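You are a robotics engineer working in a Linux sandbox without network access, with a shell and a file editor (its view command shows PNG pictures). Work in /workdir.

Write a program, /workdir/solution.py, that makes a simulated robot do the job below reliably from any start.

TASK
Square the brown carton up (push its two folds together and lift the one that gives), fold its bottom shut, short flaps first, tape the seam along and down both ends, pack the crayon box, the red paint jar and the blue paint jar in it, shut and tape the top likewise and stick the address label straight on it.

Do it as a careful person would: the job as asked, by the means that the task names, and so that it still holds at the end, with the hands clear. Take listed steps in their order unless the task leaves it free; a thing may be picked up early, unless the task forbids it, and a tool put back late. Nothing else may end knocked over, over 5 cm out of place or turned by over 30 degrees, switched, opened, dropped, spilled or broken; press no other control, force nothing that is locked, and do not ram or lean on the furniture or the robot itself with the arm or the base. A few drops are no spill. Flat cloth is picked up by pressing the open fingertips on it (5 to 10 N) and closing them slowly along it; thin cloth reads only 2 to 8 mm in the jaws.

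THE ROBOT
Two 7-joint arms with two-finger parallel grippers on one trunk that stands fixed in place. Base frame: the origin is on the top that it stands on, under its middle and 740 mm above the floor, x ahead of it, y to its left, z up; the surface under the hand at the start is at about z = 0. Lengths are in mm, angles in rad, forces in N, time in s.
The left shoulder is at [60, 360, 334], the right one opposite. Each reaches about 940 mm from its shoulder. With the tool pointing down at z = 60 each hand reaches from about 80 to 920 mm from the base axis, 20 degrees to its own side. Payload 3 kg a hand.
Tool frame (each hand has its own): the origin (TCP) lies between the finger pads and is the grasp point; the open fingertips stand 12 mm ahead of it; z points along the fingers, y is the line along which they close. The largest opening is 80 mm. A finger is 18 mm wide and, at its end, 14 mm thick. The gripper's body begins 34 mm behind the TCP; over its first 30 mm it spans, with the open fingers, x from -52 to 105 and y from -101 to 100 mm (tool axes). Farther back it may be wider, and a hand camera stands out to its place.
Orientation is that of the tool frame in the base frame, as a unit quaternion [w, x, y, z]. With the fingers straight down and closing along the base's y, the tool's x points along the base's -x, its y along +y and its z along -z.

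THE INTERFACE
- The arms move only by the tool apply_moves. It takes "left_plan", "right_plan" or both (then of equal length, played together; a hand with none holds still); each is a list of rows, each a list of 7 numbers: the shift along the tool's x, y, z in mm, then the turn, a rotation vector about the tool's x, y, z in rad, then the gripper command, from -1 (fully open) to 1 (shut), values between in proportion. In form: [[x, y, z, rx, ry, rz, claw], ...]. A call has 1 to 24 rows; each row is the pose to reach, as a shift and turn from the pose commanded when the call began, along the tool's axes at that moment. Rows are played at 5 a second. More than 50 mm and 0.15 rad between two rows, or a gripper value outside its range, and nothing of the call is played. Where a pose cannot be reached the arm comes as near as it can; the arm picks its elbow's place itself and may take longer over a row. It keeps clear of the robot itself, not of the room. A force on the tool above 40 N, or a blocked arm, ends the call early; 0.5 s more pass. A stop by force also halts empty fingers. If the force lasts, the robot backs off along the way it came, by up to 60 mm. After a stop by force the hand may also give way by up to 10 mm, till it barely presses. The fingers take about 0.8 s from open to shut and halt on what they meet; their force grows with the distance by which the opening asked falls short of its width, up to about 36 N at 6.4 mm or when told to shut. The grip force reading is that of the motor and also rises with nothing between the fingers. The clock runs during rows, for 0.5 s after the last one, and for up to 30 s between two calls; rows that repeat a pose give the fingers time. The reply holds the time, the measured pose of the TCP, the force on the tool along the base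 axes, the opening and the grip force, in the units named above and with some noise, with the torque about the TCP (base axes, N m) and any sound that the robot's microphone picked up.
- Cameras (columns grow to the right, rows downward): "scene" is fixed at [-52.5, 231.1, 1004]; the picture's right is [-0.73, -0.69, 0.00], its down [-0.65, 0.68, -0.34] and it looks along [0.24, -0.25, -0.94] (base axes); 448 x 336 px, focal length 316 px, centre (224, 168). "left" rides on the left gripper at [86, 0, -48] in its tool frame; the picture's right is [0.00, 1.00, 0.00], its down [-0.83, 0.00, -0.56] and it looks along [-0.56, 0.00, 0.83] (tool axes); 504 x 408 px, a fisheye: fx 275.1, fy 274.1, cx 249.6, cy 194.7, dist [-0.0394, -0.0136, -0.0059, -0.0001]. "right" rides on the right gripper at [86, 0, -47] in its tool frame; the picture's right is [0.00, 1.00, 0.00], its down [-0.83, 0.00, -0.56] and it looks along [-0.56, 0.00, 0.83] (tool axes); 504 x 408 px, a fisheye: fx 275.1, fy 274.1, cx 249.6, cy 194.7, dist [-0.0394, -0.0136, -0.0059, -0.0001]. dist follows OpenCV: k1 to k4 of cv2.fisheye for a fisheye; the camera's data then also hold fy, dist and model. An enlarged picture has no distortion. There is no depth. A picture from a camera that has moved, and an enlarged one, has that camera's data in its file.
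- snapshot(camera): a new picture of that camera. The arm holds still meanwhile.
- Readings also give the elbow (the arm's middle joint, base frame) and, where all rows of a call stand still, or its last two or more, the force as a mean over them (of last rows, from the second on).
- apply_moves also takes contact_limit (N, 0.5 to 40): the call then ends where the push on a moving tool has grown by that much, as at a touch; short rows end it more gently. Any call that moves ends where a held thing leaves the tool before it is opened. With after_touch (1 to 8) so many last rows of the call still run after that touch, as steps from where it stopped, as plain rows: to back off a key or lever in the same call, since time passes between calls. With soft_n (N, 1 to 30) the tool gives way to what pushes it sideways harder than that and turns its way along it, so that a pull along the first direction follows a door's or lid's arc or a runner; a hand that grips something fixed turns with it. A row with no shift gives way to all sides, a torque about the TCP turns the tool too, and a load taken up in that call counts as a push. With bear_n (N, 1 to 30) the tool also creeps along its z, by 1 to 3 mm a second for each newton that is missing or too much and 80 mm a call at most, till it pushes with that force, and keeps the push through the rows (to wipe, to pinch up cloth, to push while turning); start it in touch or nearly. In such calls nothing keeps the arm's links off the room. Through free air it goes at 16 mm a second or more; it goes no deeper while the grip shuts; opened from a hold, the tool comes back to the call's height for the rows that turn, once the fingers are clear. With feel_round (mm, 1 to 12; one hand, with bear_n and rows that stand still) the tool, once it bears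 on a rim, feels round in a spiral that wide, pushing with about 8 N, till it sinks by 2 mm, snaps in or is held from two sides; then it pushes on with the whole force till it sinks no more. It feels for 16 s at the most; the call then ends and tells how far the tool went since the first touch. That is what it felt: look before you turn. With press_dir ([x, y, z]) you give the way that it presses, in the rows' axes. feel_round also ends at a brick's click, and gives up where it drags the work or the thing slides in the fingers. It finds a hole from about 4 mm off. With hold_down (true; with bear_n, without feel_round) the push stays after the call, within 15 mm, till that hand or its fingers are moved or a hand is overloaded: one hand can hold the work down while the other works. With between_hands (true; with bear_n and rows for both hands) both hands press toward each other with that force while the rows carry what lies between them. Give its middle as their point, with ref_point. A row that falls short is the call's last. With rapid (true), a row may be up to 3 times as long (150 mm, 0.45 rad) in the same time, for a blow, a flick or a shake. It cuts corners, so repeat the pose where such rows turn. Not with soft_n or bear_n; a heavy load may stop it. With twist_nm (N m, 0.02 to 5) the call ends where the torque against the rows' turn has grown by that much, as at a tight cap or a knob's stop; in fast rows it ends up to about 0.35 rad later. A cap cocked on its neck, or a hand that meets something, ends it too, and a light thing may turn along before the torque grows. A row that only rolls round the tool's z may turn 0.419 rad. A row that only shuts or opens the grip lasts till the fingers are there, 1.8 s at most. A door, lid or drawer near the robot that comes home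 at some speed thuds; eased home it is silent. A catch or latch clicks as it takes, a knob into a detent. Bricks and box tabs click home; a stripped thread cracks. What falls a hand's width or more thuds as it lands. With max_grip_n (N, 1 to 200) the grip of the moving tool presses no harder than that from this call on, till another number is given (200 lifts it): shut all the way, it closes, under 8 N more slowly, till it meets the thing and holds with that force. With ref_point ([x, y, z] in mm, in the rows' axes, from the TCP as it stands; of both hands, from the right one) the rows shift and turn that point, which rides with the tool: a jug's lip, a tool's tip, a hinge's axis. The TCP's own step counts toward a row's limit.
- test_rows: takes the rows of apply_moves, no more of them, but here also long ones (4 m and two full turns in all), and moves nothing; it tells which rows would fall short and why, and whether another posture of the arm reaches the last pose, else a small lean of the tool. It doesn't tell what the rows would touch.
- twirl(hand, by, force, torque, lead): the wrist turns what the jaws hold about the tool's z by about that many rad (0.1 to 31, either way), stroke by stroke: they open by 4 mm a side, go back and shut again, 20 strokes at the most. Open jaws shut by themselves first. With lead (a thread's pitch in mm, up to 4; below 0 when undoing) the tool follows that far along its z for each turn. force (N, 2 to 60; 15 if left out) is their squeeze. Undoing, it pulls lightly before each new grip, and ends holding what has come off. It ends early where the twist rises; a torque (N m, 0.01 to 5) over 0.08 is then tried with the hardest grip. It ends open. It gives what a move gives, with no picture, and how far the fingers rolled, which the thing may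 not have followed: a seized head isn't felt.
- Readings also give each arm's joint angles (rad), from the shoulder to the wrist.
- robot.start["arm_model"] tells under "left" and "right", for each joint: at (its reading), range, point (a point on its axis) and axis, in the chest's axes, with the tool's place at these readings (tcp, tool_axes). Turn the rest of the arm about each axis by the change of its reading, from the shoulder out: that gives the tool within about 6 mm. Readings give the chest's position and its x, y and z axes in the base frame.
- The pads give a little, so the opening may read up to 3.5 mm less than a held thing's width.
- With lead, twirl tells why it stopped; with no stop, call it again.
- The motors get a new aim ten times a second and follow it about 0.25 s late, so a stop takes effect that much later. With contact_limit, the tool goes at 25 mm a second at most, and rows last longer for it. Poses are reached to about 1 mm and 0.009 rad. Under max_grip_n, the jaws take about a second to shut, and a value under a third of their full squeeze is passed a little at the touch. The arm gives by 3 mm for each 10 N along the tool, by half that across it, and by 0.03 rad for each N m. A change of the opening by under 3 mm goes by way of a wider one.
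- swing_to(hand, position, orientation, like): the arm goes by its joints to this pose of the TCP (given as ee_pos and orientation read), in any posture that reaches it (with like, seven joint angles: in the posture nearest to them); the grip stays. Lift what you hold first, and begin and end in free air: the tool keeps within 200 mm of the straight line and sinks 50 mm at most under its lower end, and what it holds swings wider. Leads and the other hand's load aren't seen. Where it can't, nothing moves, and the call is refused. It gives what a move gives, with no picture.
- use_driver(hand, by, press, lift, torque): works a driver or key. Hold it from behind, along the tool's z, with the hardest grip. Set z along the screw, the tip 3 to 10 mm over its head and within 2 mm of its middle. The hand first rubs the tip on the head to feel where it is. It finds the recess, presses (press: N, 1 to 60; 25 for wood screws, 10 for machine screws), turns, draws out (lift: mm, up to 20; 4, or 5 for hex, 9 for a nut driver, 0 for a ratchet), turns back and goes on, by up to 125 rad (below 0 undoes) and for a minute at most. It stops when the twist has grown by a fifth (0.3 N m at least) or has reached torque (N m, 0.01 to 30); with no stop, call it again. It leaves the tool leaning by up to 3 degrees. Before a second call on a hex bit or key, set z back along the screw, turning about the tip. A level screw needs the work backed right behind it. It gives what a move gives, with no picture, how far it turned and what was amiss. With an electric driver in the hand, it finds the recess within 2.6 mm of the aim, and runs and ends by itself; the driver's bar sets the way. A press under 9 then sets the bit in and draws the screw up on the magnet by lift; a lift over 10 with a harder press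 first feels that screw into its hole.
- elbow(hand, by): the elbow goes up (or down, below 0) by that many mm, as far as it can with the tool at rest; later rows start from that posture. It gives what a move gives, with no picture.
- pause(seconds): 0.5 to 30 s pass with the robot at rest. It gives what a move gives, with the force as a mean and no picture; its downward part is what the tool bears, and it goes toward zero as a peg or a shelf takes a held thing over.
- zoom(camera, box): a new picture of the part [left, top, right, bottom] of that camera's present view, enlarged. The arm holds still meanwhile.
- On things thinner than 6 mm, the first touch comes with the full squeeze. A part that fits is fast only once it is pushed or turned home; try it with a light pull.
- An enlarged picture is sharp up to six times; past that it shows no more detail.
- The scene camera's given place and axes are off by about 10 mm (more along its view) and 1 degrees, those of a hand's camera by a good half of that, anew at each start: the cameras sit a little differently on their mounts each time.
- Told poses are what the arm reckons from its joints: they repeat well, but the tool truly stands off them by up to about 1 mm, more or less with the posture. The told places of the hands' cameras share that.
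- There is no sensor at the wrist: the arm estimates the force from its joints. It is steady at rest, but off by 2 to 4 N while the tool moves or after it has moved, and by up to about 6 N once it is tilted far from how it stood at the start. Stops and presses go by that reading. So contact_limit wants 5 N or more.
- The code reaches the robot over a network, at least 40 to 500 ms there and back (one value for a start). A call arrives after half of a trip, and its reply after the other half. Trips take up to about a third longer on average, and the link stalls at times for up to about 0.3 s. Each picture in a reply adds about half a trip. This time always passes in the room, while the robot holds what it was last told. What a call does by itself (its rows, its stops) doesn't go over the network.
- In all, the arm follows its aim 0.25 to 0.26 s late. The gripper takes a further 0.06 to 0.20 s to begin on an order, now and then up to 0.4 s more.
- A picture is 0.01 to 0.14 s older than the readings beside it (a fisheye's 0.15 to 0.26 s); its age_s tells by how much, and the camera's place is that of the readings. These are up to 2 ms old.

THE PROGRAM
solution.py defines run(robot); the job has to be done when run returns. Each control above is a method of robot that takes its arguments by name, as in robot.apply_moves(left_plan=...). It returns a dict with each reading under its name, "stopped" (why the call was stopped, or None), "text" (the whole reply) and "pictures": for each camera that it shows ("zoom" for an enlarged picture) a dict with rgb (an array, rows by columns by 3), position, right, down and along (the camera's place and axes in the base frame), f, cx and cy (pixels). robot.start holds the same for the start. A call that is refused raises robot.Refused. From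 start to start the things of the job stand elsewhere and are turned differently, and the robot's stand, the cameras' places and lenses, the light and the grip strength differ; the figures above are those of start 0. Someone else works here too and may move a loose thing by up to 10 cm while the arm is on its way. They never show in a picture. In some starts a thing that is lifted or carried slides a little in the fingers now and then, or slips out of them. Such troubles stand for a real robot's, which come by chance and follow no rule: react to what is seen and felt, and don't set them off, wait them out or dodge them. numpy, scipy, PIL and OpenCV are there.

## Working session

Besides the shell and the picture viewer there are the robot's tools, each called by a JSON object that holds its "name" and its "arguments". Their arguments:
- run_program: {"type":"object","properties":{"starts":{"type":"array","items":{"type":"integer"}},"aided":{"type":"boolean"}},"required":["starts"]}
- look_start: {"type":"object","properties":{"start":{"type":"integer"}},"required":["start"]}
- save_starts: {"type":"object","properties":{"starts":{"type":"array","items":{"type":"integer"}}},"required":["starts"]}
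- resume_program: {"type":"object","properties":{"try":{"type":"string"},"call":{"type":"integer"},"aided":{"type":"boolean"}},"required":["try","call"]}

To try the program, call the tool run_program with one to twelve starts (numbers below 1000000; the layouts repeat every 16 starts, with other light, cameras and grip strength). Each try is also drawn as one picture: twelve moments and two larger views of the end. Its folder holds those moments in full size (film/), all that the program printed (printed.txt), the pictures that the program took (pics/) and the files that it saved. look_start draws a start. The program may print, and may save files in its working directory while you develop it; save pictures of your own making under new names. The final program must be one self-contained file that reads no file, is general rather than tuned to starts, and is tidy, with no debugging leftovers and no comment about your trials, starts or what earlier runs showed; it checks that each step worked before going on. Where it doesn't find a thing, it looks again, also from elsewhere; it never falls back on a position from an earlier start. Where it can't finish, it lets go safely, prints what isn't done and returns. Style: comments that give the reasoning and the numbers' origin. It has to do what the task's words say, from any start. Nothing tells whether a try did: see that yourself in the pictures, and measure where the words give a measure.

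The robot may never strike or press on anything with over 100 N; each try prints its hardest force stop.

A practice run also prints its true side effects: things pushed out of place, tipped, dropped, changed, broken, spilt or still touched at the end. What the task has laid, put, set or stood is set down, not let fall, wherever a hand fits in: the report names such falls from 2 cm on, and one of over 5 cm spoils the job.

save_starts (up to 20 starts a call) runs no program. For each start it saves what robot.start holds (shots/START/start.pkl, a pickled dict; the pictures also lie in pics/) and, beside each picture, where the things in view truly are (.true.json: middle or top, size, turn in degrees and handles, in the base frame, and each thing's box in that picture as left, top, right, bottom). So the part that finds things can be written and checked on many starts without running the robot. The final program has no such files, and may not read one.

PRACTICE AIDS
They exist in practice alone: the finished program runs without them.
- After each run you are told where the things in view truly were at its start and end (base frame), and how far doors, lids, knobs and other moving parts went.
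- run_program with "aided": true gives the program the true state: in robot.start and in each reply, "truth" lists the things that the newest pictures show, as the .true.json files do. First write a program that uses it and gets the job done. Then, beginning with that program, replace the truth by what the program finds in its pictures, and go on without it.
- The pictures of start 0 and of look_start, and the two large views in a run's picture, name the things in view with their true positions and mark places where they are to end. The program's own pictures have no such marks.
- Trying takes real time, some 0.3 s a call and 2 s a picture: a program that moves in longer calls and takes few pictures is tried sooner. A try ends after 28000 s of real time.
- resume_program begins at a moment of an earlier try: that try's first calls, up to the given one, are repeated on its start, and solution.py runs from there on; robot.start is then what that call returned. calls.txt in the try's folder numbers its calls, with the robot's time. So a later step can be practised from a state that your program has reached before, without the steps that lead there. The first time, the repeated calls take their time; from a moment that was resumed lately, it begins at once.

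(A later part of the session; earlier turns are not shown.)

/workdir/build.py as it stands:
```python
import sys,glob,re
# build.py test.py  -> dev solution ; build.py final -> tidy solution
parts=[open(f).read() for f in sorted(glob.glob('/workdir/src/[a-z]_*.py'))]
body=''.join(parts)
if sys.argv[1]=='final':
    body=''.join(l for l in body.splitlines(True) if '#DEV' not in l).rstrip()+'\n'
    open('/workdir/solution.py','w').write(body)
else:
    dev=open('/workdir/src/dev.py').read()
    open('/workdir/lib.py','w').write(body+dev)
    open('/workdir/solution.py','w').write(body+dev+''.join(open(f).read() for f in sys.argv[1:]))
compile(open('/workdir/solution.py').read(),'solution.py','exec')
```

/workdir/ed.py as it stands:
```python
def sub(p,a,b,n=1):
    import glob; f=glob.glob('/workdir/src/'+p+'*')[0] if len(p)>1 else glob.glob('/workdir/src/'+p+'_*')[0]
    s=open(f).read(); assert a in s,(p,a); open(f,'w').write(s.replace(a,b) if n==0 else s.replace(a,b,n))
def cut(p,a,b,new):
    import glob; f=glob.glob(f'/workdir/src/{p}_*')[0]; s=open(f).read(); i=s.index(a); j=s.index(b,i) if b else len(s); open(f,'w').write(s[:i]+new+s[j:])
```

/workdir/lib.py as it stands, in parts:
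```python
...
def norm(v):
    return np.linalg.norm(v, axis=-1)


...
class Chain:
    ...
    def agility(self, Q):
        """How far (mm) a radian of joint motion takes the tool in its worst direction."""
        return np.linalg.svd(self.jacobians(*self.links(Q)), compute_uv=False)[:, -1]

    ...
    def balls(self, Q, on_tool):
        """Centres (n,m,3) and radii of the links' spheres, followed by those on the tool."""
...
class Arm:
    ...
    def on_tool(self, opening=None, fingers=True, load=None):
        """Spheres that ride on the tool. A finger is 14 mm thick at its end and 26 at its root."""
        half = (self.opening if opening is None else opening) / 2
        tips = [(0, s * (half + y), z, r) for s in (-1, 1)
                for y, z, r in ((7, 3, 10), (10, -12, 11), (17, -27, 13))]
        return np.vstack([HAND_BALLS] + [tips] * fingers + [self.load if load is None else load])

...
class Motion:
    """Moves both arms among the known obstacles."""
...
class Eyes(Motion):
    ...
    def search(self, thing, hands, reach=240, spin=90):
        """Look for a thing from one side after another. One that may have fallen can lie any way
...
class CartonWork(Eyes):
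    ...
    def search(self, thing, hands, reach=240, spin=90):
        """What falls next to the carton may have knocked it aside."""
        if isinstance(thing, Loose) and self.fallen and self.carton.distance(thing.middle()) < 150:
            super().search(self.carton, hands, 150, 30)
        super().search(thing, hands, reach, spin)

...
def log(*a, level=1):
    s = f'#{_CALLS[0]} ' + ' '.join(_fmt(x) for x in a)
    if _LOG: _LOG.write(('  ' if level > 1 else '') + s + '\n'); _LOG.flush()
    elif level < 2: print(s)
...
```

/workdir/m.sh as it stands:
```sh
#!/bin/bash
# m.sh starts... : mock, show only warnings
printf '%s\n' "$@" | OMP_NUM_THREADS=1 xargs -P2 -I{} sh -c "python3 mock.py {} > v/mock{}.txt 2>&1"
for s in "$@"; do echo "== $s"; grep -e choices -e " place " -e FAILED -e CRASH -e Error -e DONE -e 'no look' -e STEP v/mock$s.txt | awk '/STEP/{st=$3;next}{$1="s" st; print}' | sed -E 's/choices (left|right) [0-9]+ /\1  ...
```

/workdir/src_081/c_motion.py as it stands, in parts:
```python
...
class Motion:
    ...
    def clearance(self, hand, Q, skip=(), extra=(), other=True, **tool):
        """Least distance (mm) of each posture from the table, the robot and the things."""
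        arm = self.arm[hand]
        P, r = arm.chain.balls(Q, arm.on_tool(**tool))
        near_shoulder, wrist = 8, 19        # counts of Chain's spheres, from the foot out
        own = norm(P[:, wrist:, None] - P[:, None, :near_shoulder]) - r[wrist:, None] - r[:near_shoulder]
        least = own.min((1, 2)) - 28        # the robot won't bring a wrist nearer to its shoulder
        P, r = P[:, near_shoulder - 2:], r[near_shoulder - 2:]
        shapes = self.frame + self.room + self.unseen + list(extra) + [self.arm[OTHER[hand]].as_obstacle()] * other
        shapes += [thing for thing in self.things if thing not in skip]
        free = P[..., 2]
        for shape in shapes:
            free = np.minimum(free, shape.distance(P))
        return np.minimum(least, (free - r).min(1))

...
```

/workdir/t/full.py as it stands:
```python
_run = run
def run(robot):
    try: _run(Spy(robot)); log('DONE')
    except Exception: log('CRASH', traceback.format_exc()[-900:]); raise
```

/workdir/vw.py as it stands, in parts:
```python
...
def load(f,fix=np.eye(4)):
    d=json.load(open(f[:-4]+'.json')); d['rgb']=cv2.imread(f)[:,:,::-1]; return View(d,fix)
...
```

```bash
cd /workdir && cat > q3.py <<'EOF'
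import re,glob,pickle,numpy as np,collections
from lib import *
st=pickle.load(open('shots/0/start.pkl','rb'))
class R: start=st
m=Motion(R); D=[]; lab=collections.Counter(); runs=collections.Counter()
for d in sorted(glob.glob('runs/0[5-9]*_start*/log.txt')):
    if d[5:8] not in ('058','059','062','074','076','080','081'): continue
    held=False; runs[d[5:8]]+=1
    for l in open(d):
        if 'take label' in l: held=True
        if 'hanging' in l: held=False
        x=re.search(r'swing (left|right).* q \[(.*?)\] off (\S+)',l) or re.search(r'refused (left|right) \[(.*?)\]',l)
        if x:
            q=np.array(x[2].split(),float); c=m.arm[x[1]].chain; ref='refused' in l
            P,r=c.balls(q[None],m.arm[x[1]].on_tool()); P=P[0]
            o=(norm(P[19:,None]-P[None,:8])-r[19:,None]-r[:8]).min(); f=(norm(P[16:19,None]-P[None,:8])-r[16:19,None]-r[:8]).min()
            if held and (ref or float(x[3])>.6): lab[d[5:8],ref]+=1
            pl=np.minimum(q-c.low,c.high-q)
            if o>28: D.append((ref,pl[3],np.delete(pl,3).min(),c.agility(q[None])[0],f))
D=np.array(D)
for i,name,bins in ((1,'play4',(0,.11,.13,.15,.17,.2,.25,.3,9)),(2,'playO',(0,.11,.15,.2,.3,.5,9)),(3,'agi',(0,15,30,45,60,80,999)),(4,'fore',(-99,0,10,15,20,25,30,40,999))):
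    print(name,[f'<{b}: {int(D[k,0].sum())}/{k.sum()}' for a,b in zip(bins,bins[1:]) for k in [(D[:,i]>=a)&(D[:,i]<b)]])
print(lab,runs)
EOF
python3 q3.py
```

```text
play4 ['<0.11: 12/69', '<0.13: 3/60', '<0.15: 8/63', '<0.17: 2/57', '<0.2: 3/95', '<0.25: 7/188', '<0.3: 6/227', '<9: 98/10596']
playO ['<0.11: 4/110', '<0.15: 7/202', '<0.2: 10/421', '<0.3: 20/776', '<0.5: 59/894', '<9: 39/8949']
agi ['<15: 17/102', '<30: 30/284', '<45: 32/431', '<60: 10/552', '<80: 10/1046', '<999: 40/8940']
fore ['<0: 11/11', '<10: 7/8', '<15: 0/0', '<20: 0/1', '<25: 2/7', '<30: 0/6', '<40: 2/25', '<999: 117/11297']
Counter({('081', True): 14, ('059', True): 7, ('058', True): 2, ('058', False): 1, ('059', False): 1, ('062', True): 1, ('062', False): 1}) Counter({'059': 12, '081': 12, '058': 10, '062': 10, '080': 10, '076': 6, '074': 5})
```

```bash
cd /workdir && cat > q2.py <<'EOF'
from ed import *
cut('c','''        near_shoulder, wrist = 8, 19''','''        P, r = P[:, near_shoulder - 2:]''','''        near_shoulder, forearm, wrist = 8, 16, 19       # counts of Chain's spheres, from the foot out
        own = norm(P[:, forearm:, None] - P[:, None, :near_shoulder]) - r[forearm:, None] - r[:near_shoulder]
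        # The robot keeps its forearm 12 mm off its shoulder, and its wrist 28 mm.
        least = np.minimum(own.min((1, 2)) - 12, own[:, wrist - forearm:].min((1, 2)) - 28)
''')
EOF
python3 q2.py; python3 build.py t/full.py; ./m.sh 13 4 | sed 's/s[0-9]* place \[[^]]*\] [0-9.]* 6;//g' | paste - -; python3 lg.py 081_start221 1 | grep -n "tape 1\|sound\|label [0-9]" | cut -c1-170; ls runs/081_start221/pics | awk -F_ '{print $1}' | uniq | tr '\n' ' ' | cut -c1-400; ls runs/081_start221/film
```

```text
== 13	s18 DONE;
== 4	s18 DONE;
8:31 s0 spot label 110 sup 0.99 [42.1 168.9] 6.06 moved 15.0
115:235 s5 sound (True True True)
121:260 s5 tape 1 (2.50 2.40 2.30 2.20 2.10 2.20 2.40 2.30)
122:260 s5 tape 1 (2.20 2.20 2.20 2.10 2.10 2.20 2.20 2.10)
123:260 s5 tape 1 (0.70 0.70 0.50 0.60 0.50 0.50 0.50 0.40 0.50 0.40 0.40 0.40 0.40 0.50 0.50 0.60 0.70 0.70 0.80 1.00 1.10 1.10 1.30 1.40 1.70)
124:260 s5 tape 1 (1.80 1.80 1.90 1.70 1.90 1.70 1.80 1.90 1.90 1.90 1.90 1.70 1.40 1.20 0.80 0.50 0.40 0.20 0.10 0.10 -0.00 -0.10 -0.10 -0.00 0.20)
220:461 s13 sound (True True True)
225:486 s13 tape 1 (2.20 2.20 2.10 2.20 2.20 2.10 2.10 2.10)
226:486 s13 tape 1 (2.20 2.20 2.30 2.20 2.20 2.20 2.00 2.00)
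227:486 s13 tape 1 (1.00 1.00 0.90 0.90 0.80 0.80 0.70 0.60 0.60 0.60 0.50 0.40 0.40 0.50 0.40 0.40 0.50 0.50 0.50 0.60 0.60 0.70 0.80 0.90 1.20)
228:486 s13 tape 1 (2.00 1.90 1.80 1.90 1.80 1.60 1.50 1.40 1.40 1.20 1.00 0.90 0.80 0.80 0.80 0.70 0.60 0.50 0.40 0.30 0.20 0.00 -0.00 -0.10 0.10)
245:543 s15 spot label 16 sup 0.95 [41.1 168.1] 6.06 moved 1.25
246:550 s15 spot label 16 sup -0.00 [26.1 148.1] -1.26 moved 25.0
247:550 s15 take label 0.30 -0.00
248:550 s15 route label 6 stray 88 len 1052 rad 4.33 y -97 167 x 403 z 295 cpu 146
250:550 s15 route label 4 stray 101 len 522 rad 3.03 y -98 167 x 403 z 259 cpu 148
252:550 s15 route label 6 stray 104 len 581 rad 4.67 y -99 167 x 403 z 257 cpu 152
254:551 s15 route label 5 stray 193 len 687 rad 3.87 y -89 194 x 403 z 327 cpu 154
256:551 s15 route label 6 stray 122 len 567 rad 3.12 y -97 134 x 403 z 264 cpu 156
258:552 s15 route label 4 stray 180 len 626 rad 3.29 y -96 106 x 403 z 439 cpu 158
260:552 s15 route label 4 stray 107 len 434 rad 2.25 y -105 106 x 403 z 266 cpu 159
262:552 s15 route label 5 stray 95 len 457 rad 2.35 y -112 106 x 403 z 293 cpu 160
265:553 s15 route label 8 stray 84 len 678 rad 4.12 y -102 105 x 403 z 339 cpu 163
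267:553 s15 route label 4 stray 71 len 455 rad 2.68 y -93 105 x 403 z 352 cpu 165
269:553 s15 route label 4 stray 79 len 458 rad 2.50 y -105 105 x 403 z 330 cpu 166
271:553 s15 route label 7 stray 82 len 460 rad 3.91 y -89 105 x 403 z 320 cpu 168
273:553 s15 route label 7 stray 168 len 865 rad 4.55 y -89 105 x 407 z 399 cpu 171
275:553 s15 route label 3 stray 123 len 517 rad 2.40 y -130 105 x 403 z 331 cpu 172
279:586 s16 spot label 30 sup 0.95 [417.7 -153.0] -76.1 moved 3.01
280:586 s16 label 3.01 0.00
000 006 011 014 018 022 030 035 038 046 055 060 069 076 077 110 111 128 129 135 136 142 143 158 163 175 180 182 186 191 207 213 216 223 227 246 251 253 256 259 267 270 281 298 302 307 319 320 333 334 350 351 361 362 370 376 381 385 390 396 400 405 410 420 421 428 429 436 437 449 450 465 469 482 486 488 491 495 503 507 519 533 537 544 551 555 566 570 574 578 591 603 610 637 639 661 670 671 686 688 
00_0s.png
01_35s.png
02_84s.png
03_154s.png
04_249s.png
05_353s.png
06_495s.png
07_687s.png
08_895s.png
09_1107s.png
10_1298s.png
11_1444s.png
```

{"name": "run_program", "arguments": {"starts": [230,231,232,233,234,235,236,237,238,239,240,241]}}

```text
start 230: the program ran to its end; ended at 1100 s after 553 calls; force stops 0; side effects: none; picture: runs/082_start230/film.png
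truly, at the start (base frame, mm): crayon box middle [321.0, 199.0, 17.0], turned 103.0 degrees; brown carton inside top [68.0, -165.0, 74.0], turned -90.0 degrees; paint jar middle [243.0, 140.0, 26.0], turned 100.0 degrees; paint jar middle [228.0, 229.0, 26.0], turned 100.0 degrees; address label middle [22.0, 165.0, 75.0], turned -90.0 degrees; carton leaflet middle [510.0, -165.0, 133.0], turned -90.0 degrees; brown carton front top flap middle [194.0, -165.0, 2.0], turned to 0.0 degrees (shut 90.0, open 0.0); brown carton left top flap middle [190.0, -135.0, 8.0], turned to 0.0 degrees (shut 90.0, open 0.0); brown carton back top flap middle [194.0, -305.0, 11.0], turned to 0.0 degrees (shut 90.0, open 0.0); goods board middle [280.0, 192.0, 3.0], turned 100.0 degrees
truly, at the end (base frame, mm): brown carton middle [371.0, -118.0, 50.0], turned -80.0 degrees; brown carton inside top [300.0, -131.0, 8.0], turned -80.0 degrees; address label middle [264.0, -135.0, 100.0], turned -169.0 degrees; purple painting shirt middle [370.0, 541.0, 6.0], its own corners (two of the hem, then the upper outer ends) [[203.0, 310.0, 8.0], [536.0, 310.0, 3.0], [622.0, 655.0, 3.0], [118.0, 655.0, 8.0]], the middle of its top edge [370.0, 744.0, 6.0], 100% lying open; orange painting shirt middle [330.0, 541.0, 2.0], its own corners (two of the hem, then the upper outer ends) [[163.0, 310.0, 2.0], [497.0, 310.0, 2.0], [582.0, 656.0, 2.0], [78.0, 656.0, 3.0]], the middle of its top edge [330.0, 744.0, 2.0], 100% lying open; red tape gun middle [174.0, -537.0, 29.0], turned 9.0 degrees; brown carton right top flap middle [312.0, -196.0, 91.0], turned to 94.6 degrees (shut 90.0, open 0.0); brown carton right wall middle [318.0, -231.0, 50.0], turned to 90.4 degrees (shut 90.0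, open 0.0)
truly, parts that move: brown carton front top flap turns from 90 (shut) to 0 (open) degrees: 0 at the start, -98.3 to 90.7 on the way, 90.6 at the end; brown carton left top flap turns from 90 (shut) to 0 (open) degrees: 0 at the start, -147.8 to 156.2 on the way, 94.8 at the end; brown carton back top flap turns from 90 (shut) to 0 (open) degrees: 0 at the start, -99.7 to 90.6 on the way, 90.4 at the end; brown carton left wall turns from 90 (shut) to 0 (open) degrees: 2 at the start, 2 to 135 on the way, 90.4 at the end; brown carton back wall turns from 90 (shut) to 0 (open) degrees: 178 at the start, 45 to 178 on the way, 89.6 at the end; brown carton back bottom flap turns from 90 (shut) to 0 (open) degrees: 0 at the start, 0 to 90.4 on the way, 89.9 at the end; brown carton front bottom flap turns from 90 (shut) to 0 (open) degrees: 0 at the start, 0 to 90.3 on the way, 90 at the end; brown carton left bottom flap turns from 90 (shut) to 0 (open) degrees: 0 at the start, 0 to 152.1 on the way, 89.7 at the end
Trying again, as the tape gun slipped out of the fingers.
The carton is packed, taped and labelled.

start 231: the program ran to its end; ended at 1172 s after 552 calls; force stops 0; side effects: none; picture: runs/082_start231/film.png
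truly, at the start (base frame, mm): crayon box middle [348.0, 145.0, 17.0], turned 21.0 degrees; brown carton inside top [81.0, -87.0, 74.0], turned -88.0 degrees; paint jar middle [278.0, 213.0, 26.0], turned 18.0 degrees; paint jar middle [364.0, 241.0, 26.0], turned 18.0 degrees; address label middle [27.0, 177.0, 75.0], turned -113.0 degrees; carton leaflet middle [492.0, -173.0, 133.0], turned -92.0 degrees; purple painting shirt middle [370.0, 541.0, 6.0], its own corners (two of the hem, then the upper outer ends) [[203.0, 310.0, 8.0], [536.0, 310.0, 3.0], [622.0, 655.0, 3.0], [118.0, 655.0, 8.0]], the middle of its top edge [370.0, 744.0, 6.0], 100% lying open; orange painting shirt middle [330.0, 541.0, 2.0], its own corners (two of the hem, then the upper outer ends) [[163.0, 310.0, 2.0], [497.0, 310.0, 2.0], [582.0, 656.0, 2.0], [78.0, 656.0, 3.0]], the middle of its top edge [330.0, 744.0, 2.0], 100% lying open; goods board middle [335.0, 184.0, 3.0], turned 18.0 degrees
truly, at the end (base frame, mm): brown carton middle [350.0, -118.0, 50.0], turned -79.0 degrees; brown carton inside top [279.0, -131.0, 8.0], turned -79.0 degrees; address label middle [241.0, -135.0, 100.0], turned -169.0 degrees; purple painting shirt middle [370.0, 541.0, 6.0], its own corners (two of the hem, then the upper outer ends) [[203.0, 310.0, 8.0], [536.0, 310.0, 3.0], [622.0, 655.0, 3.0], [118.0, 655.0, 8.0]], the middle of its top edge [370.0, 744.0, 6.0], 100% lying open; orange painting shirt middle [330.0, 541.0, 2.0], its own corners (two of the hem, then the upper outer ends) [[163.0, 310.0, 2.0], [497.0, 310.0, 2.0], [582.0, 656.0, 2.0], [78.0, 656.0, 3.0]], the middle of its top edge [330.0, 744.0, 2.0], 100% lying open; brown carton right top flap middle [292.0,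 -195.0, 92.0], turned to 94.0 degrees (shut 90.0, open 0.0); red tape gun middle [152.0, -544.0, 29.0], turned 20.0 degrees; brown carton right wall middle [298.0, -230.0, 50.0], turned to 91.0 degrees (shut 90.0, open 0.0); carton leaflet middle [490.0, -173.0, 133.0], turned -92.0 degrees
truly, parts that move: brown carton back top flap turns from 90 (shut) to 0 (open) degrees: 0 at the start, -101.4 to 90.7 on the way, 90.4 at the end; brown carton left top flap turns from 90 (shut) to 0 (open) degrees: 0 at the start, -147.3 to 158.3 on the way, 95.9 at the end; brown carton back wall turns from 90 (shut) to 0 (open) degrees: 178 at the start, 45 to 178 on the way, 89 at the end; brown carton back bottom flap turns from 90 (shut) to 0 (open) degrees: 0 at the start, 0 to 90.4 on the way, 89.9 at the end; brown carton left wall turns from 90 (shut) to 0 (open) degrees: 2 at the start, 2 to 135 on the way, 91 at the end; brown carton front bottom flap turns from 90 (shut) to 0 (open) degrees: 0 at the start, 0 to 90.4 on the way, 90 at the end; brown carton left bottom flap turns from 90 (shut) to 0 (open) degrees: 0 at the start, 0 to 148.8 on the way, 89.7 at the end; brown carton front top flap turns from 90 (shut) to 0 (open) degrees: 0 at the start, -99.5 to 90.6 on the way, 90.5 at the end
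The carton is packed, taped and labelled.

start 232: the program ran to its end; ended at 1239 s after 538 calls; force stops 0; side effects: none; picture: runs/082_start232/film.png
truly, at the start (base frame, mm): crayon box middle [263.0, 108.0, 17.0], turned 88.0 degrees; brown carton inside top [68.0, -165.0, 74.0], turned -90.0 degrees; paint jar middle [173.0, 70.0, 26.0], turned 85.0 degrees; paint jar middle [180.0, 159.0, 26.0], turned 85.0 degrees; address label middle [22.0, 165.0, 75.0], turned -90.0 degrees; carton leaflet middle [510.0, -165.0, 133.0], turned -90.0 degrees; brown carton back top flap middle [194.0, -305.0, 11.0], turned to 0.0 degrees (shut 90.0, open 0.0); brown carton front top flap middle [194.0, -165.0, 2.0], turned to 0.0 degrees (shut 90.0, open 0.0)
truly, at the end (base frame, mm): brown carton middle [370.0, -117.0, 50.0], turned -79.0 degrees; brown carton inside top [299.0, -130.0, 8.0], turned -79.0 degrees; address label middle [260.0, -135.0, 100.0], turned -169.0 degrees; purple painting shirt middle [370.0, 541.0, 6.0], its own corners (two of the hem, then the upper outer ends) [[203.0, 310.0, 8.0], [536.0, 310.0, 3.0], [622.0, 655.0, 3.0], [118.0, 655.0, 8.0]], the middle of its top edge [370.0, 744.0, 6.0], 100% lying open; orange painting shirt middle [330.0, 541.0, 2.0], its own corners (two of the hem, then the upper outer ends) [[163.0, 310.0, 2.0], [497.0, 310.0, 2.0], [582.0, 656.0, 2.0], [78.0, 656.0, 3.0]], the middle of its top edge [330.0, 744.0, 2.0], 100% lying open; red tape gun middle [175.0, -538.0, 29.0], turned 9.0 degrees; brown carton right top flap middle [312.0, -195.0, 93.0], turned to 92.6 degrees (shut 90.0, open 0.0); brown carton right wall middle [318.0, -230.0, 50.0], turned to 90.0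 degrees (shut 90.0, open 0.0)
truly, parts that move: brown carton back top flap turns from 90 (shut) to 0 (open) degrees: 0 at the start, -99.9 to 90.6 on the way, 90.3 at the end; brown carton front top flap turns from 90 (shut) to 0 (open) degrees: 0 at the start, -98.8 to 90.6 on the way, 90.5 at the end; brown carton left top flap turns from 90 (shut) to 0 (open) degrees: 0 at the start, -148.3 to 157.2 on the way, 95.3 at the end; brown carton back wall turns from 90 (shut) to 0 (open) degrees: 178 at the start, 45 to 178 on the way, 90 at the end; brown carton left wall turns from 90 (shut) to 0 (open) degrees: 2 at the start, 2 to 135 on the way, 90 at the end; brown carton back bottom flap turns from 90 (shut) to 0 (open) degrees: 0 at the start, 0 to 90.3 on the way, 89.9 at the end; brown carton front bottom flap turns from 90 (shut) to 0 (open) degrees: 0 at the start, 0 to 90.3 on the way, 89.9 at the end; brown carton left bottom flap turns from 90 (shut) to 0 (open) degrees: 0 at the start, 0 to 148.9 on the way, 89.7 at the end
The carton is packed, taped and labelled.

start 233: the program ran to its end; ended at 1264 s after 527 calls; force stops 1, the hardest at 40 N; side effects: none; picture: runs/082_start233/film.png
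truly, at the start (base frame, mm): crayon box middle [299.0, 187.0, 17.0], turned 170.0 degrees; brown carton inside top [31.0, -180.0, 74.0], turned -87.0 degrees; paint jar middle [324.0, 92.0, 26.0], turned 167.0 degrees; paint jar middle [236.0, 112.0, 26.0], turned 167.0 degrees; address label middle [22.0, 148.0, 75.0], turned -81.0 degrees; carton leaflet middle [512.0, -187.0, 133.0], turned -96.0 degrees; brown carton back top flap middle [163.0, -315.0, 11.0], turned to 0.0 degrees (shut 90.0, open 0.0); brown carton right top flap middle [160.0, -345.0, 4.0], turned to -0.0 degrees (shut 90.0, open 0.0); goods board middle [289.0, 146.0, 3.0], turned 167.0 degrees; brown carton front top flap middle [156.0, -175.0, 2.0], turned to 0.0 degrees (shut 90.0, open 0.0); brown carton left top flap middle [151.0, -145.0, 8.0], turned to 0.0 degrees (shut 90.0, open 0.0); red tape gun middle [175.0, -527.0, 29.0], turned 16.0 degrees
truly, at the end (base frame, mm): brown carton middle [369.0, -118.0, 50.0], turned -79.0 degrees; brown carton inside top [298.0, -131.0, 8.0], turned -79.0 degrees; address label middle [260.0, -130.0, 100.0], turned -169.0 degrees; purple painting shirt middle [370.0, 541.0, 6.0], its own corners (two of the hem, then the upper outer ends) [[203.0, 310.0, 8.0], [536.0, 310.0, 3.0], [621.0, 655.0, 3.0], [118.0, 655.0, 8.0]], the middle of its top edge [370.0, 744.0, 6.0], 100% lying open; orange painting shirt middle [330.0, 541.0, 2.0], its own corners (two of the hem, then the upper outer ends) [[163.0, 310.0, 2.0], [497.0, 310.0, 2.0], [582.0, 656.0, 2.0], [77.0, 656.0, 3.0]], the middle of its top edge [330.0, 744.0, 2.0], 100% lying open; red tape gun middle [177.0, -526.0, 29.0], turned 16.0 degrees; brown carton right top flap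 middle [311.0, -195.0, 92.0], turned to 94.0 degrees (shut 90.0, open 0.0); brown carton right wall middle [317.0, -230.0, 50.0], turned to 90.9 degrees (shut 90.0, open 0.0); carton leaflet middle [508.0, -188.0, 133.0], turned -96.0 degrees
truly, parts that move: brown carton back top flap turns from 90 (shut) to 0 (open) degrees: 0 at the start, -100.9 to 90.7 on the way, 90.4 at the end; brown carton right top flap turns from 90 (shut) to 0 (open) degrees: -0 at the start, -145.1 to 155 on the way, 94 at the end; brown carton front top flap turns from 90 (shut) to 0 (open) degrees: 0 at the start, -100.6 to 90.6 on the way, 90.5 at the end; brown carton left top flap turns from 90 (shut) to 0 (open) degrees: 0 at the start, -146.5 to 157.8 on the way, 95.8 at the end; brown carton back wall turns from 90 (shut) to 0 (open) degrees: 178 at the start, 45 to 178 on the way, 89.1 at the end; brown carton left wall turns from 90 (shut) to 0 (open) degrees: 2 at the start, 2 to 135 on the way, 90.9 at the end; brown carton back bottom flap turns from 90 (shut) to 0 (open) degrees: 0 at the start, 0 to 90.4 on the way, 89.9 at the end; brown carton left bottom flap turns from 90 (shut) to 0 (open) degrees: 0 at the start, 0 to 150.7 on the way, 89.7 at the end
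The carton is packed, taped and labelled.

start 234: the program ran to its end; ended at 1135 s after 523 calls; force stops 0; side effects: none; picture: runs/082_start234/film.png
truly, at the start (base frame, mm): crayon box middle [214.0, 38.0, 17.0], turned -86.0 degrees; brown carton inside top [50.0, -184.0, 74.0], turned -86.0 degrees; paint jar middle [300.0, 84.0, 26.0], turned -89.0 degrees; paint jar middle [301.0, -6.0, 26.0], turned -89.0 degrees; address label middle [7.0, 149.0, 75.0], turned -105.0 degrees; carton leaflet middle [514.0, -176.0, 133.0], turned -97.0 degrees; red tape gun middle [172.0, -545.0, 29.0], turned 16.0 degrees; brown carton right top flap middle [182.0, -346.0, 4.0], turned to -0.0 degrees (shut 90.0, open 0.0); brown carton back top flap middle [184.0, -316.0, 11.0], turned to 0.0 degrees (shut 90.0, open 0.0)
truly, at the end (base frame, mm): brown carton middle [371.0, -177.0, 50.0], turned -80.0 degrees; brown carton inside top [300.0, -190.0, 8.0], turned -80.0 degrees; address label middle [262.0, -196.0, 100.0], turned -169.0 degrees; brown carton right top flap middle [312.0, -255.0, 92.0], turned to 94.1 degrees (shut 90.0, open 0.0); purple painting shirt middle [370.0, 541.0, 6.0], its own corners (two of the hem, then the upper outer ends) [[203.0, 310.0, 8.0], [536.0, 310.0, 3.0], [621.0, 655.0, 3.0], [118.0, 655.0, 8.0]], the middle of its top edge [370.0, 744.0, 6.0], 100% lying open; brown carton right wall middle [318.0, -291.0, 50.0], turned to 89.6 degrees (shut 90.0, open 0.0); orange painting shirt middle [330.0, 541.0, 2.0], its own corners (two of the hem, then the upper outer ends) [[163.0, 310.0, 2.0], [497.0, 310.0, 2.0], [582.0, 656.0, 2.0], [77.0, 656.0, 3.0]], the middle of its top edge [330.0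, 744.0, 2.0], 100% lying open; brown carton front top flap middle [336.0, -184.0, 98.0], turned to 90.6 degrees (shut 90.0, open 0.0); red tape gun middle [172.0, -545.0, 29.0], turned 16.0 degrees; brown carton back top flap middle [265.0, -197.0, 98.0], turned to 90.4 degrees (shut 90.0, open 0.0)
truly, parts that move: brown carton right top flap turns from 90 (shut) to 0 (open) degrees: -0 at the start, -144.8 to 155.1 on the way, 94.1 at the end; brown carton back top flap turns from 90 (shut) to 0 (open) degrees: 0 at the start, -101.8 to 90.7 on the way, 90.4 at the end; brown carton front top flap turns from 90 (shut) to 0 (open) degrees: 0 at the start, -100.1 to 90.7 on the way, 90.6 at the end; brown carton left top flap turns from 90 (shut) to 0 (open) degrees: 0 at the start, -146.9 to 155.9 on the way, 94.6 at the end; brown carton back wall turns from 90 (shut) to 0 (open) degrees: 178 at the start, 45 to 178 on the way, 90.4 at the end; brown carton left wall turns from 90 (shut) to 0 (open) degrees: 2 at the start, 2 to 135 on the way, 89.6 at the end; brown carton back bottom flap turns from 90 (shut) to 0 (open) degrees: 0 at the start, 0 to 90.4 on the way, 89.9 at the end; brown carton left bottom flap turns from 90 (shut) to 0 (open) degrees: 0 at the start, 0 to 150.1 on the way, 89.7 at the end
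The carton is packed, taped and labelled.

start 235: the program ran to its end; ended at 1124 s after 562 calls; force stops 0; side effects: none; picture: runs/082_start235/film.png
truly, at the start (base frame, mm): crayon box middle [376.0, 143.0, 17.0], turned 12.0 degrees; brown carton inside top [119.0, -104.0, 74.0], turned -89.0 degrees; paint jar middle [318.0, 222.0, 26.0], turned 9.0 degrees; paint jar middle [407.0, 235.0, 26.0], turned 9.0 degrees; address label middle [-2.0, 175.0, 75.0], turned -91.0 degrees; carton leaflet middle [506.0, -164.0, 133.0], turned -82.0 degrees; purple painting shirt middle [370.0, 541.0, 6.0], its own corners (two of the hem, then the upper outer ends) [[203.0, 310.0, 8.0], [536.0, 310.0, 3.0], [622.0, 655.0, 3.0], [118.0, 655.0, 8.0]], the middle of its top edge [370.0, 744.0, 6.0], 100% lying open; orange painting shirt middle [330.0, 541.0, 2.0], its own corners (two of the hem, then the upper outer ends) [[163.0, 310.0, 2.0], [497.0, 310.0, 2.0], [582.0, 656.0, 2.0], [78.0, 656.0, 3.0]], the middle of its top edge [330.0, 744.0, 2.0], 100% lying open; goods board middle [369.0, 184.0, 3.0], turned 9.0 degrees
truly, at the end (base frame, mm): brown carton middle [359.0, -118.0, 50.0], turned -80.0 degrees; brown carton inside top [288.0, -131.0, 8.0], turned -80.0 degrees; address label middle [252.0, -135.0, 100.0], turned -169.0 degrees; purple painting shirt middle [370.0, 541.0, 6.0], its own corners (two of the hem, then the upper outer ends) [[203.0, 310.0, 8.0], [536.0, 310.0, 3.0], [622.0, 655.0, 3.0], [118.0, 655.0, 8.0]], the middle of its top edge [370.0, 744.0, 6.0], 100% lying open; orange painting shirt middle [330.0, 541.0, 2.0], its own corners (two of the hem, then the upper outer ends) [[163.0,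 310.0, 2.0], [497.0, 310.0, 2.0], [582.0, 656.0, 2.0], [78.0, 656.0, 3.0]], the middle of its top edge [330.0, 744.0, 2.0], 100% lying open; red tape gun middle [171.0, -551.0, 29.0], turned -1.0 degrees; brown carton right top flap middle [300.0, -196.0, 92.0], turned to 94.1 degrees (shut 90.0, open 0.0); brown carton right wall middle [306.0, -231.0, 50.0], turned to 90.4 degrees (shut 90.0, open 0.0)
truly, parts that move: brown carton back top flap turns from 90 (shut) to 0 (open) degrees: 0 at the start, -99.3 to 90.6 on the way, 90.3 at the end; brown carton front top flap turns from 90 (shut) to 0 (open) degrees: 0 at the start, -100.7 to 90.6 on the way, 90.5 at the end; brown carton left top flap turns from 90 (shut) to 0 (open) degrees: 0 at the start, -146.9 to 154.5 on the way, 93.7 at the end; brown carton back wall turns from 90 (shut) to 0 (open) degrees: 178 at the start, 45 to 178 on the way, 89.6 at the end; brown carton back bottom flap turns from 90 (shut) to 0 (open) degrees: 0 at the start, 0 to 90.3 on the way, 89.9 at the end; brown carton left wall turns from 90 (shut) to 0 (open) degrees: 2 at the start, 2 to 135 on the way, 90.4 at the end; brown carton front bottom flap turns from 90 (shut) to 0 (open) degrees: 0 at the start, 0 to 90.3 on the way, 89.9 at the end; brown carton right top flap turns from 90 (shut) to 0 (open) degrees: -0 at the start, -145.1 to 155.2 on the way, 94.1 at the end
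Trying again, as the tape gun slipped out of the fingers.
The carton is packed, taped and labelled.

start 236: the program ran to its end; ended at 1148 s after 531 calls; force stops 0; side effects: none; picture: runs/082_start236/film.png
truly, at the start (base frame, mm): crayon box middle [311.0, -17.0, 17.0], turned 4.0 degrees; paint jar middle [264.0, 69.0, 26.0], turned 1.0 degrees; paint jar middle [354.0, 71.0, 26.0], turned 1.0 degrees; address label middle [22.0, 165.0, 75.0], turned -90.0 degrees; carton leaflet middle [510.0, -165.0, 133.0], turned -90.0 degrees; goods board middle [310.0, 25.0, 3.0], turned 1.0 degrees
truly, at the end (base frame, mm): brown carton middle [370.0, -177.0, 50.0], turned -79.0 degrees; brown carton inside top [299.0, -190.0, 8.0], turned -79.0 degrees; address label middle [261.0, -194.0, 100.0], turned -169.0 degrees; brown carton right top flap middle [311.0, -255.0, 92.0], turned to 94.4 degrees (shut 90.0, open 0.0); purple painting shirt middle [370.0, 541.0, 6.0], its own corners (two of the hem, then the upper outer ends) [[203.0, 310.0, 8.0], [536.0, 310.0, 3.0], [621.0, 655.0, 3.0], [118.0, 655.0, 8.0]], the middle of its top edge [370.0, 744.0, 6.0], 100% lying open; brown carton right wall middle [318.0, -290.0, 50.0], turned to 89.9 degrees (shut 90.0, open 0.0); orange painting shirt middle [330.0, 541.0, 2.0], its own corners (two of the hem, then the upper outer ends) [[163.0, 310.0, 2.0], [497.0, 310.0, 2.0], [582.0, 656.0, 2.0], [77.0, 656.0, 3.0]], the middle of its top edge [330.0, 744.0, 2.0], 100% lying open; red tape gun middle [174.0, -536.0, 29.0], turned 9.0 degrees; brown carton front top flap middle [335.0, -184.0, 98.0], turned to 90.6 degrees (shut 90.0, open 0.0); brown carton back top flap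 middle [264.0, -197.0, 98.0], turned to 90.5 degrees (shut 90.0, open 0.0)
truly, parts that move: brown carton back top flap turns from 90 (shut) to 0 (open) degrees: 0 at the start, -100.2 to 90.7 on the way, 90.5 at the end; brown carton front top flap turns from 90 (shut) to 0 (open) degrees: 0 at the start, -101.2 to 90.7 on the way, 90.6 at the end; brown carton left top flap turns from 90 (shut) to 0 (open) degrees: 0 at the start, -146.8 to 157 on the way, 95.3 at the end; brown carton back wall turns from 90 (shut) to 0 (open) degrees: 178 at the start, 45 to 178 on the way, 90.1 at the end; brown carton left wall turns from 90 (shut) to 0 (open) degrees: 2 at the start, 2 to 135 on the way, 89.9 at the end; brown carton back bottom flap turns from 90 (shut) to 0 (open) degrees: 0 at the start, 0 to 90.4 on the way, 89.9 at the end; brown carton front bottom flap turns from 90 (shut) to 0 (open) degrees: 0 at the start, 0 to 90.4 on the way, 90 at the end; brown carton left bottom flap turns from 90 (shut) to 0 (open) degrees: 0 at the start, 0 to 149.1 on the way, 89.7 at the end
The carton is packed, taped and labelled.

start 237: the program ran to its end; ended at 360 s after 145 calls; force stops 0; side effects: none; picture: runs/082_start237/film.png
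truly, at the start (base frame, mm): crayon box middle [308.0, 177.0, 17.0], turned -179.0 degrees; brown carton inside top [85.0, -130.0, 74.0], turned -95.0 degrees; paint jar middle [350.0, 89.0, 26.0], turned 178.0 degrees; paint jar middle [260.0, 92.0, 26.0], turned 178.0 degrees; address label middle [41.0, 169.0, 75.0], turned -84.0 degrees; carton leaflet middle [499.0, -191.0, 133.0], turned -95.0 degrees; goods board middle [306.0, 135.0, 3.0], turned 178.0 degrees
truly, at the end (base frame, mm): brown carton middle [386.0, -164.0, 119.0], turned -75.0 degrees; crayon box middle [308.0, 177.0, 17.0], turned -179.0 degrees; brown carton inside top [455.0, -145.0, 161.0], turned -75.0 degrees; paint jar middle [350.0, 89.0, 26.0], turned 178.0 degrees; paint jar middle [260.0, 92.0, 26.0], turned 178.0 degrees; address label middle [41.0, 169.0, 75.0], turned -84.0 degrees; brown carton right bottom flap middle [472.0, -209.0, 164.0], turned to 88.3 degrees (shut 90.0, open 0.0); brown carton right wall middle [482.0, -243.0, 119.0], turned to 90.5 degrees (shut 90.0, open 0.0); brown carton front bottom flap middle [412.0, -157.0, 190.0], turned to 50.7 degrees (shut 90.0, open 0.0); purple painting shirt middle [370.0, 541.0, 6.0], its own corners (two of the hem, then the upper outer ends) [[203.0, 310.0, 8.0], [536.0, 310.0, 3.0], [622.0, 655.0, 3.0], [118.0, 655.0, 8.0]], the middle of its top edge [370.0, 744.0, 6.0], 100% lying open; orange painting shirt middle [330.0, 541.0, 2.0], its own corners (two of the hem, then the upper outer ends) [[163.0, 310.0, 2.0], [497.0, 310.0, 2.0], [582.0, 656.0, 2.0], [78.0, 656.0, 3.0]], the middle of its top edge [330.0, 744.0, 2.0], 100% lying open; brown carton back bottom flap middle [497.0, -133.0, 189.0], turned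 to 51.4 degrees (shut 90.0, open 0.0); brown carton right top flap middle [482.0, -243.0, 39.0], turned to -0.0 degrees (shut 90.0, open 0.0); red tape gun middle [135.0, -552.0, 29.0], turned -14.0 degrees
truly, parts that move: brown carton back top flap turns from 90 (shut) to 0 (open) degrees: 0 at the start, 0 to 1.2 on the way, 0.6 at the end; brown carton front top flap turns from 90 (shut) to 0 (open) degrees: 0 at the start, -0.3 to 0.6 on the way, 0.4 at the end; brown carton left top flap turns from 90 (shut) to 0 (open) degrees: 0 at the start, 0 to 0.5 on the way, 0.3 at the end; brown carton back wall turns from 90 (shut) to 0 (open) degrees: 178 at the start, 45 to 178 on the way, 89.5 at the end; brown carton left wall turns from 90 (shut) to 0 (open) degrees: 2 at the start, 2 to 135 on the way, 90.5 at the end; brown carton back bottom flap turns from 90 (shut) to 0 (open) degrees: 0 at the start, 0 to 87.8 on the way, 51.4 at the end; brown carton front bottom flap turns from 90 (shut) to 0 (open) degrees: 0 at the start, 0 to 86.7 on the way, 50.7 at the end; brown carton left bottom flap turns from 90 (shut) to 0 (open) degrees: 0 at the start, 0 to 149.3 on the way, 87.3 at the end
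Trying again, as the jaws missed the tape gun.
Could not tape the bottom: .
Not done: tape the bottom; turn the carton over; spread the top flaps; pack the crayon box; pack the red paint jar; pack the blue paint jar; fold the top shut; bring the carton to the taping place; tape the top; put the tape gun back; lay the label on; press the label on; take the carton off the leaflet's place; put the leaflet back.

start 238: the program ran to its end; ended at 1086 s after 539 calls; force stops 0; side effects: none; picture: runs/082_start238/film.png
truly, at the start (base frame, mm): crayon box middle [337.0, 247.0, 17.0], turned -176.0 degrees; brown carton inside top [68.0, -165.0, 74.0], turned -90.0 degrees; paint jar middle [384.0, 161.0, 26.0], turned -179.0 degrees; paint jar middle [294.0, 159.0, 26.0], turned -179.0 degrees; address label middle [22.0, 165.0, 75.0], turned -90.0 degrees; carton leaflet middle [510.0, -165.0, 133.0], turned -90.0 degrees; goods board middle [338.0, 205.0, 3.0], turned -179.0 degrees
truly, at the end (base frame, mm): brown carton middle [369.0, -118.0, 50.0], turned -79.0 degrees; brown carton inside top [299.0, -131.0, 8.0], turned -79.0 degrees; address label middle [260.0, -136.0, 100.0], turned -170.0 degrees; purple painting shirt middle [370.0, 541.0, 6.0], its own corners (two of the hem, then the upper outer ends) [[203.0, 310.0, 8.0], [536.0, 310.0, 3.0], [622.0, 655.0, 3.0], [118.0, 655.0, 8.0]], the middle of its top edge [370.0, 744.0, 6.0], 100% lying open; orange painting shirt middle [330.0, 541.0, 2.0], its own corners (two of the hem, then the upper outer ends) [[163.0, 310.0, 2.0], [497.0, 310.0, 2.0], [582.0, 656.0, 2.0], [78.0, 656.0, 3.0]], the middle of its top edge [330.0, 744.0, 2.0], 100% lying open;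 red tape gun middle [173.0, -534.0, 29.0], turned 11.0 degrees; brown carton right top flap middle [311.0, -196.0, 91.0], turned to 94.8 degrees (shut 90.0, open 0.0); brown carton right wall middle [318.0, -231.0, 50.0], turned to 90.5 degrees (shut 90.0, open 0.0)
truly, parts that move: brown carton back top flap turns from 90 (shut) to 0 (open) degrees: 0 at the start, -100.7 to 90.7 on the way, 90.5 at the end; brown carton front top flap turns from 90 (shut) to 0 (open) degrees: 0 at the start, -100.1 to 90.7 on the way, 90.6 at the end; brown carton left top flap turns from 90 (shut) to 0 (open) degrees: 0 at the start, -148.8 to 157.5 on the way, 95.6 at the end; brown carton back wall turns from 90 (shut) to 0 (open) degrees: 178 at the start, 45 to 178 on the way, 89.5 at the end; brown carton left wall turns from 90 (shut) to 0 (open) degrees: 2 at the start, 2 to 135 on the way, 90.5 at the end; brown carton back bottom flap turns from 90 (shut) to 0 (open) degrees: 0 at the start, 0 to 90.4 on the way, 89.9 at the end; brown carton front bottom flap turns from 90 (shut) to 0 (open) degrees: 0 at the start, 0 to 90.4 on the way, 90 at the end; brown carton left bottom flap turns from 90 (shut) to 0 (open) degrees: 0 at the start, 0 to 151.2 on the way, 89.7 at the end
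The carton is packed, taped and labelled.

start 239: the program ran to its end; ended at 1631 s after 676 calls; force stops 0; side effects: none; picture: runs/082_start239/film.png
truly, at the start (base frame, mm): crayon box middle [265.0, 70.0, 17.0], turned 95.0 degrees; brown carton inside top [68.0, -165.0, 74.0], turned -90.0 degrees; paint jar middle [180.0, 21.0, 26.0], turned 92.0 degrees; paint jar middle [176.0, 111.0, 26.0], turned 92.0 degrees; address label middle [22.0, 165.0, 75.0], turned -90.0 degrees; carton leaflet middle [510.0, -165.0, 133.0], turned -90.0 degrees; brown carton back top flap middle [194.0, -305.0, 11.0], turned to 0.0 degrees (shut 90.0, open 0.0); red tape gun middle [170.0, -515.0, 29.0], turned 10.0 degrees; brown carton front top flap middle [194.0, -165.0, 2.0], turned to 0.0 degrees (shut 90.0, open 0.0); goods board middle [223.0, 68.0, 3.0], turned 92.0 degrees
truly, at the end (base frame, mm): brown carton middle [343.0, -21.0, 119.0], turned -70.0 degrees; crayon box middle [265.0, 70.0, 17.0], turned 95.0 degrees; brown carton inside top [411.0, 3.0, 161.0], turned -70.0 degrees; paint jar middle [180.0, 21.0, 26.0], turned 92.0 degrees; paint jar middle [176.0, 111.0, 26.0], turned 92.0 degrees; red tape gun middle [412.0, -443.0, 29.0], turned -30.0 degrees; purple painting shirt middle [370.0, 541.0, 6.0], its own corners (two of the hem, then the upper outer ends) [[203.0, 310.0, 8.0], [536.0, 310.0, 3.0], [621.0, 655.0, 3.0], [118.0, 655.0, 8.0]], the middle of its top edge [370.0, 744.0, 6.0], 100% lying open; orange painting shirt middle [330.0, 541.0, 2.0], its own corners (two of the hem, then the upper outer ends) [[163.0, 310.0, 2.0], [497.0, 310.0, 2.0], [582.0, 656.0, 2.0], [77.0, 656.0, 3.0]], the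 middle of its top edge [330.0, 744.0, 2.0], 100% lying open
truly, parts that move: brown carton back top flap turns from 90 (shut) to 0 (open) degrees: 0 at the start, 0 to 0.8 on the way, 0.1 at the end; brown carton front top flap turns from 90 (shut) to 0 (open) degrees: 0 at the start, -0.1 to 1.1 on the way, 1.1 at the end; brown carton left top flap turns from 90 (shut) to 0 (open) degrees: 0 at the start, 0 to 0.4 on the way, 0.3 at the end; brown carton back wall turns from 90 (shut) to 0 (open) degrees: 178 at the start, 45 to 178 on the way, 90.3 at the end; brown carton left wall turns from 90 (shut) to 0 (open) degrees: 2 at the start, 2 to 135 on the way, 89.7 at the end; brown carton back bottom flap turns from 90 (shut) to 0 (open) degrees: 0 at the start, 0 to 90.3 on the way, 90.3 at the end; brown carton left bottom flap turns from 90 (shut) to 0 (open) degrees: 0 at the start, 0 to 150.9 on the way, 89.9 at the end; brown carton front bottom flap turns from 90 (shut) to 0 (open) degrees: 0 at the start, 0 to 90.3 on the way, 90.3 at the end
Trying again, as the tape did not unroll.
Trying again, as the carton was not found.
Trying again, as the carton was not found.
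Trying again, as the carton was not found.
Trying again, as the carton was not found.
Trying again, as the carton was not found.
Trying again, as the carton was not found.
Trying again, as the carton was not found.
Trying again, as the carton was not found.
Could not tape the bottom: the carton was not found.
Not done: tape the bottom; turn the carton over; spread the top flaps; pack the crayon box; pack the red paint jar; pack the blue paint jar; fold the top shut; bring the carton to the taping place; tape the top; put the tape gun back; lay the label on; press the label on; take the carton off the leaflet's place; put the leaflet back.

start 240: the program ran to its end; ended at 1094 s after 542 calls; force stops 0; side effects: none; picture: runs/082_start240/film.png
truly, at the start (base frame, mm): crayon box middle [363.0, 158.0, 17.0], turned -40.0 degrees; brown carton inside top [73.0, -164.0, 74.0], turned -107.0 degrees; paint jar middle [389.0, 252.0, 26.0], turned -43.0 degrees; paint jar middle [455.0, 191.0, 26.0], turned -43.0 degrees; address label middle [39.0, 128.0, 75.0], turned -76.0 degrees; carton leaflet middle [514.0, -173.0, 133.0], turned -93.0 degrees; brown carton left top flap middle [198.0, -171.0, 8.0], turned to 0.0 degrees (shut 90.0, open 0.0); brown carton front top flap middle [193.0, -201.0, 2.0], turned to 0.0 degrees (shut 90.0, open 0.0); goods board middle [392.0, 188.0, 3.0], turned -43.0 degrees; brown carton left wall middle [122.0, -147.0, 8.0], turned to 2.0 degrees (shut 90.0, open 0.0); brown carton back top flap middle [152.0, -335.0, 11.0], turned to 0.0 degrees (shut 90.0, open 0.0); purple painting shirt middle [370.0, 541.0, 6.0], its own corners (two of the hem, then the upper outer ends) [[203.0, 310.0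, 8.0], [536.0, 310.0, 3.0], [621.0, 655.0, 3.0], [118.0, 655.0, 8.0]], the middle of its top edge [370.0, 744.0, 6.0], 100% lying open
truly, at the end (base frame, mm): brown carton middle [382.0, -118.0, 50.0], turned -80.0 degrees; brown carton inside top [311.0, -131.0, 8.0], turned -80.0 degrees; address label middle [271.0, -134.0, 100.0], turned -170.0 degrees; purple painting shirt middle [370.0, 541.0, 6.0], its own corners (two of the hem, then the upper outer ends) [[203.0, 310.0, 8.0], [536.0, 310.0, 3.0], [621.0, 655.0, 3.0], [118.0, 655.0, 8.0]], the middle of its top edge [370.0, 744.0, 6.0], 100% lying open; orange painting shirt middle [330.0, 541.0, 2.0], its own corners (two of the hem, then the upper outer ends) [[163.0, 310.0, 2.0], [497.0, 310.0, 2.0], [582.0, 656.0, 2.0], [77.0, 656.0, 3.0]], the middle of its top edge [330.0, 744.0, 2.0], 100% lying open; brown carton right top flap middle [324.0, -195.0, 92.0], turned to 93.2 degrees (shut 90.0, open 0.0); red tape gun middle [169.0, -537.0, 29.0], turned 10.0 degrees; brown carton right wall middle [329.0, -230.0, 50.0], turned to 90.6 degrees (shut 90.0, open 0.0)
truly, parts that move: brown carton left top flap turns from 90 (shut) to 0 (open) degrees: 0 at the start, -148.3 to 158.3 on the way, 95.9 at the end; brown carton front top flap turns from 90 (shut) to 0 (open) degrees: 0 at the start, -99.8 to 90.6 on the way, 90.5 at the end; brown carton left wall turns from 90 (shut) to 0 (open) degrees: 2 at the start, 2 to 135 on the way, 90.6 at the end; brown carton back top flap turns from 90 (shut) to 0 (open) degrees: 0 at the start, -101.9 to 90.7 on the way, 90.5 at the end; brown carton back wall turns from 90 (shut) to 0 (open) degrees: 178 at the start, 45 to 178 on the way, 89.4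 at the end; brown carton left bottom flap turns from 90 (shut) to 0 (open) degrees: 0 at the start, 0 to 151.1 on the way, 89.7 at the end; brown carton front bottom flap turns from 90 (shut) to 0 (open) degrees: 0 at the start, 0 to 90.4 on the way, 90 at the end; brown carton back bottom flap turns from 90 (shut) to 0 (open) degrees: 0 at the start, 0 to 90.4 on the way, 89.9 at the end
Trying again, as the tape gun slipped out of the fingers.
The carton is packed, taped and labelled.

start 241: the program ran to its end; ended at 1087 s after 530 calls; force stops 0; side effects: none; picture: runs/082_start241/film.png
truly, at the start (base frame, mm): crayon box middle [285.0, 76.0, 17.0], turned 109.0 degrees; brown carton inside top [39.0, -184.0, 74.0], turned -73.0 degrees; paint jar middle [214.0, 9.0, 26.0], turned 106.0 degrees; paint jar middle [189.0, 96.0, 26.0], turned 106.0 degrees; address label middle [8.0, 148.0, 75.0], turned -77.0 degrees; carton leaflet middle [526.0, -138.0, 133.0], turned -97.0 degrees; red tape gun middle [165.0, -541.0, 29.0], turned 13.0 degrees; goods board middle [245.0, 65.0, 3.0], turned 106.0 degrees; brown carton right top flap middle [205.0, -312.0, 4.0], turned to -0.0 degrees (shut 90.0, open 0.0); brown carton back top flap middle [200.0, -282.0, 11.0], turned to 0.0 degrees (shut 90.0, open 0.0)
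truly, at the end (base frame, mm): brown carton middle [382.0, -148.0, 50.0], turned -79.0 degrees; brown carton inside top [311.0, -161.0, 8.0], turned -79.0 degrees; address label middle [275.0, -164.0, 100.0], turned -169.0 degrees; purple painting shirt middle [370.0, 541.0, 6.0], its own corners (two of the hem, then the upper outer ends) [[203.0, 310.0, 8.0], [536.0, 310.0, 3.0], [621.0, 655.0, 3.0], [118.0, 655.0, 8.0]], the middle of its top edge [370.0, 744.0, 6.0], 100% lying open; brown carton right top flap middle [324.0, -225.0, 92.0], turned to 94.0 degrees (shut 90.0, open 0.0); orange painting shirt middle [330.0, 541.0, 2.0], its own corners (two of the hem, then the upper outer ends) [[163.0, 310.0, 2.0], [497.0, 310.0, 2.0], [582.0, 656.0, 2.0], [77.0, 656.0, 3.0]], the middle of its top edge [330.0, 744.0, 2.0], 100% lying open; brown carton right wall middle [330.0, -260.0, 50.0], turned to 90.8 degrees (shut 90.0, open 0.0); red tape gun middle [166.0, -543.0, 29.0], turned 14.0 degrees; brown carton front top flap middle [347.0, -154.0, 98.0], turned to 90.5 degrees (shut 90.0, open 0.0)
truly, parts that move: brown carton right top flap turns from 90 (shut) to 0 (open) degrees: -0 at the start, -144.3 to 154.9 on the way, 94 at the end; brown carton back top flap turns from 90 (shut) to 0 (open) degrees: 0 at the start, -100 to 90.6 on the way, 90.4 at the end; brown carton right wall turns from 90 (shut) to 0 (open) degrees: 2 at the start, 2 to 91.3 on the way, 90.8 at the end; brown carton back wall turns from 90 (shut) to 0 (open) degrees: 178 at the start, 45 to 178 on the way, 89.2 at the end; brown carton front top flap turns from 90 (shut) to 0 (open) degrees: 0 at the start, -99.7 to 90.6 on the way, 90.5 at the end; brown carton left top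 flap turns from 90 (shut) to 0 (open) degrees: 0 at the start, -147 to 155.9 on the way, 94.6 at the end; brown carton left wall turns from 90 (shut) to 0 (open) degrees: 2 at the start, 2 to 135 on the way, 90.8 at the end; brown carton back bottom flap turns from 90 (shut) to 0 (open) degrees: 0 at the start, 0 to 90.4 on the way, 89.9 at the end
The carton is packed, taped and labelled.
```

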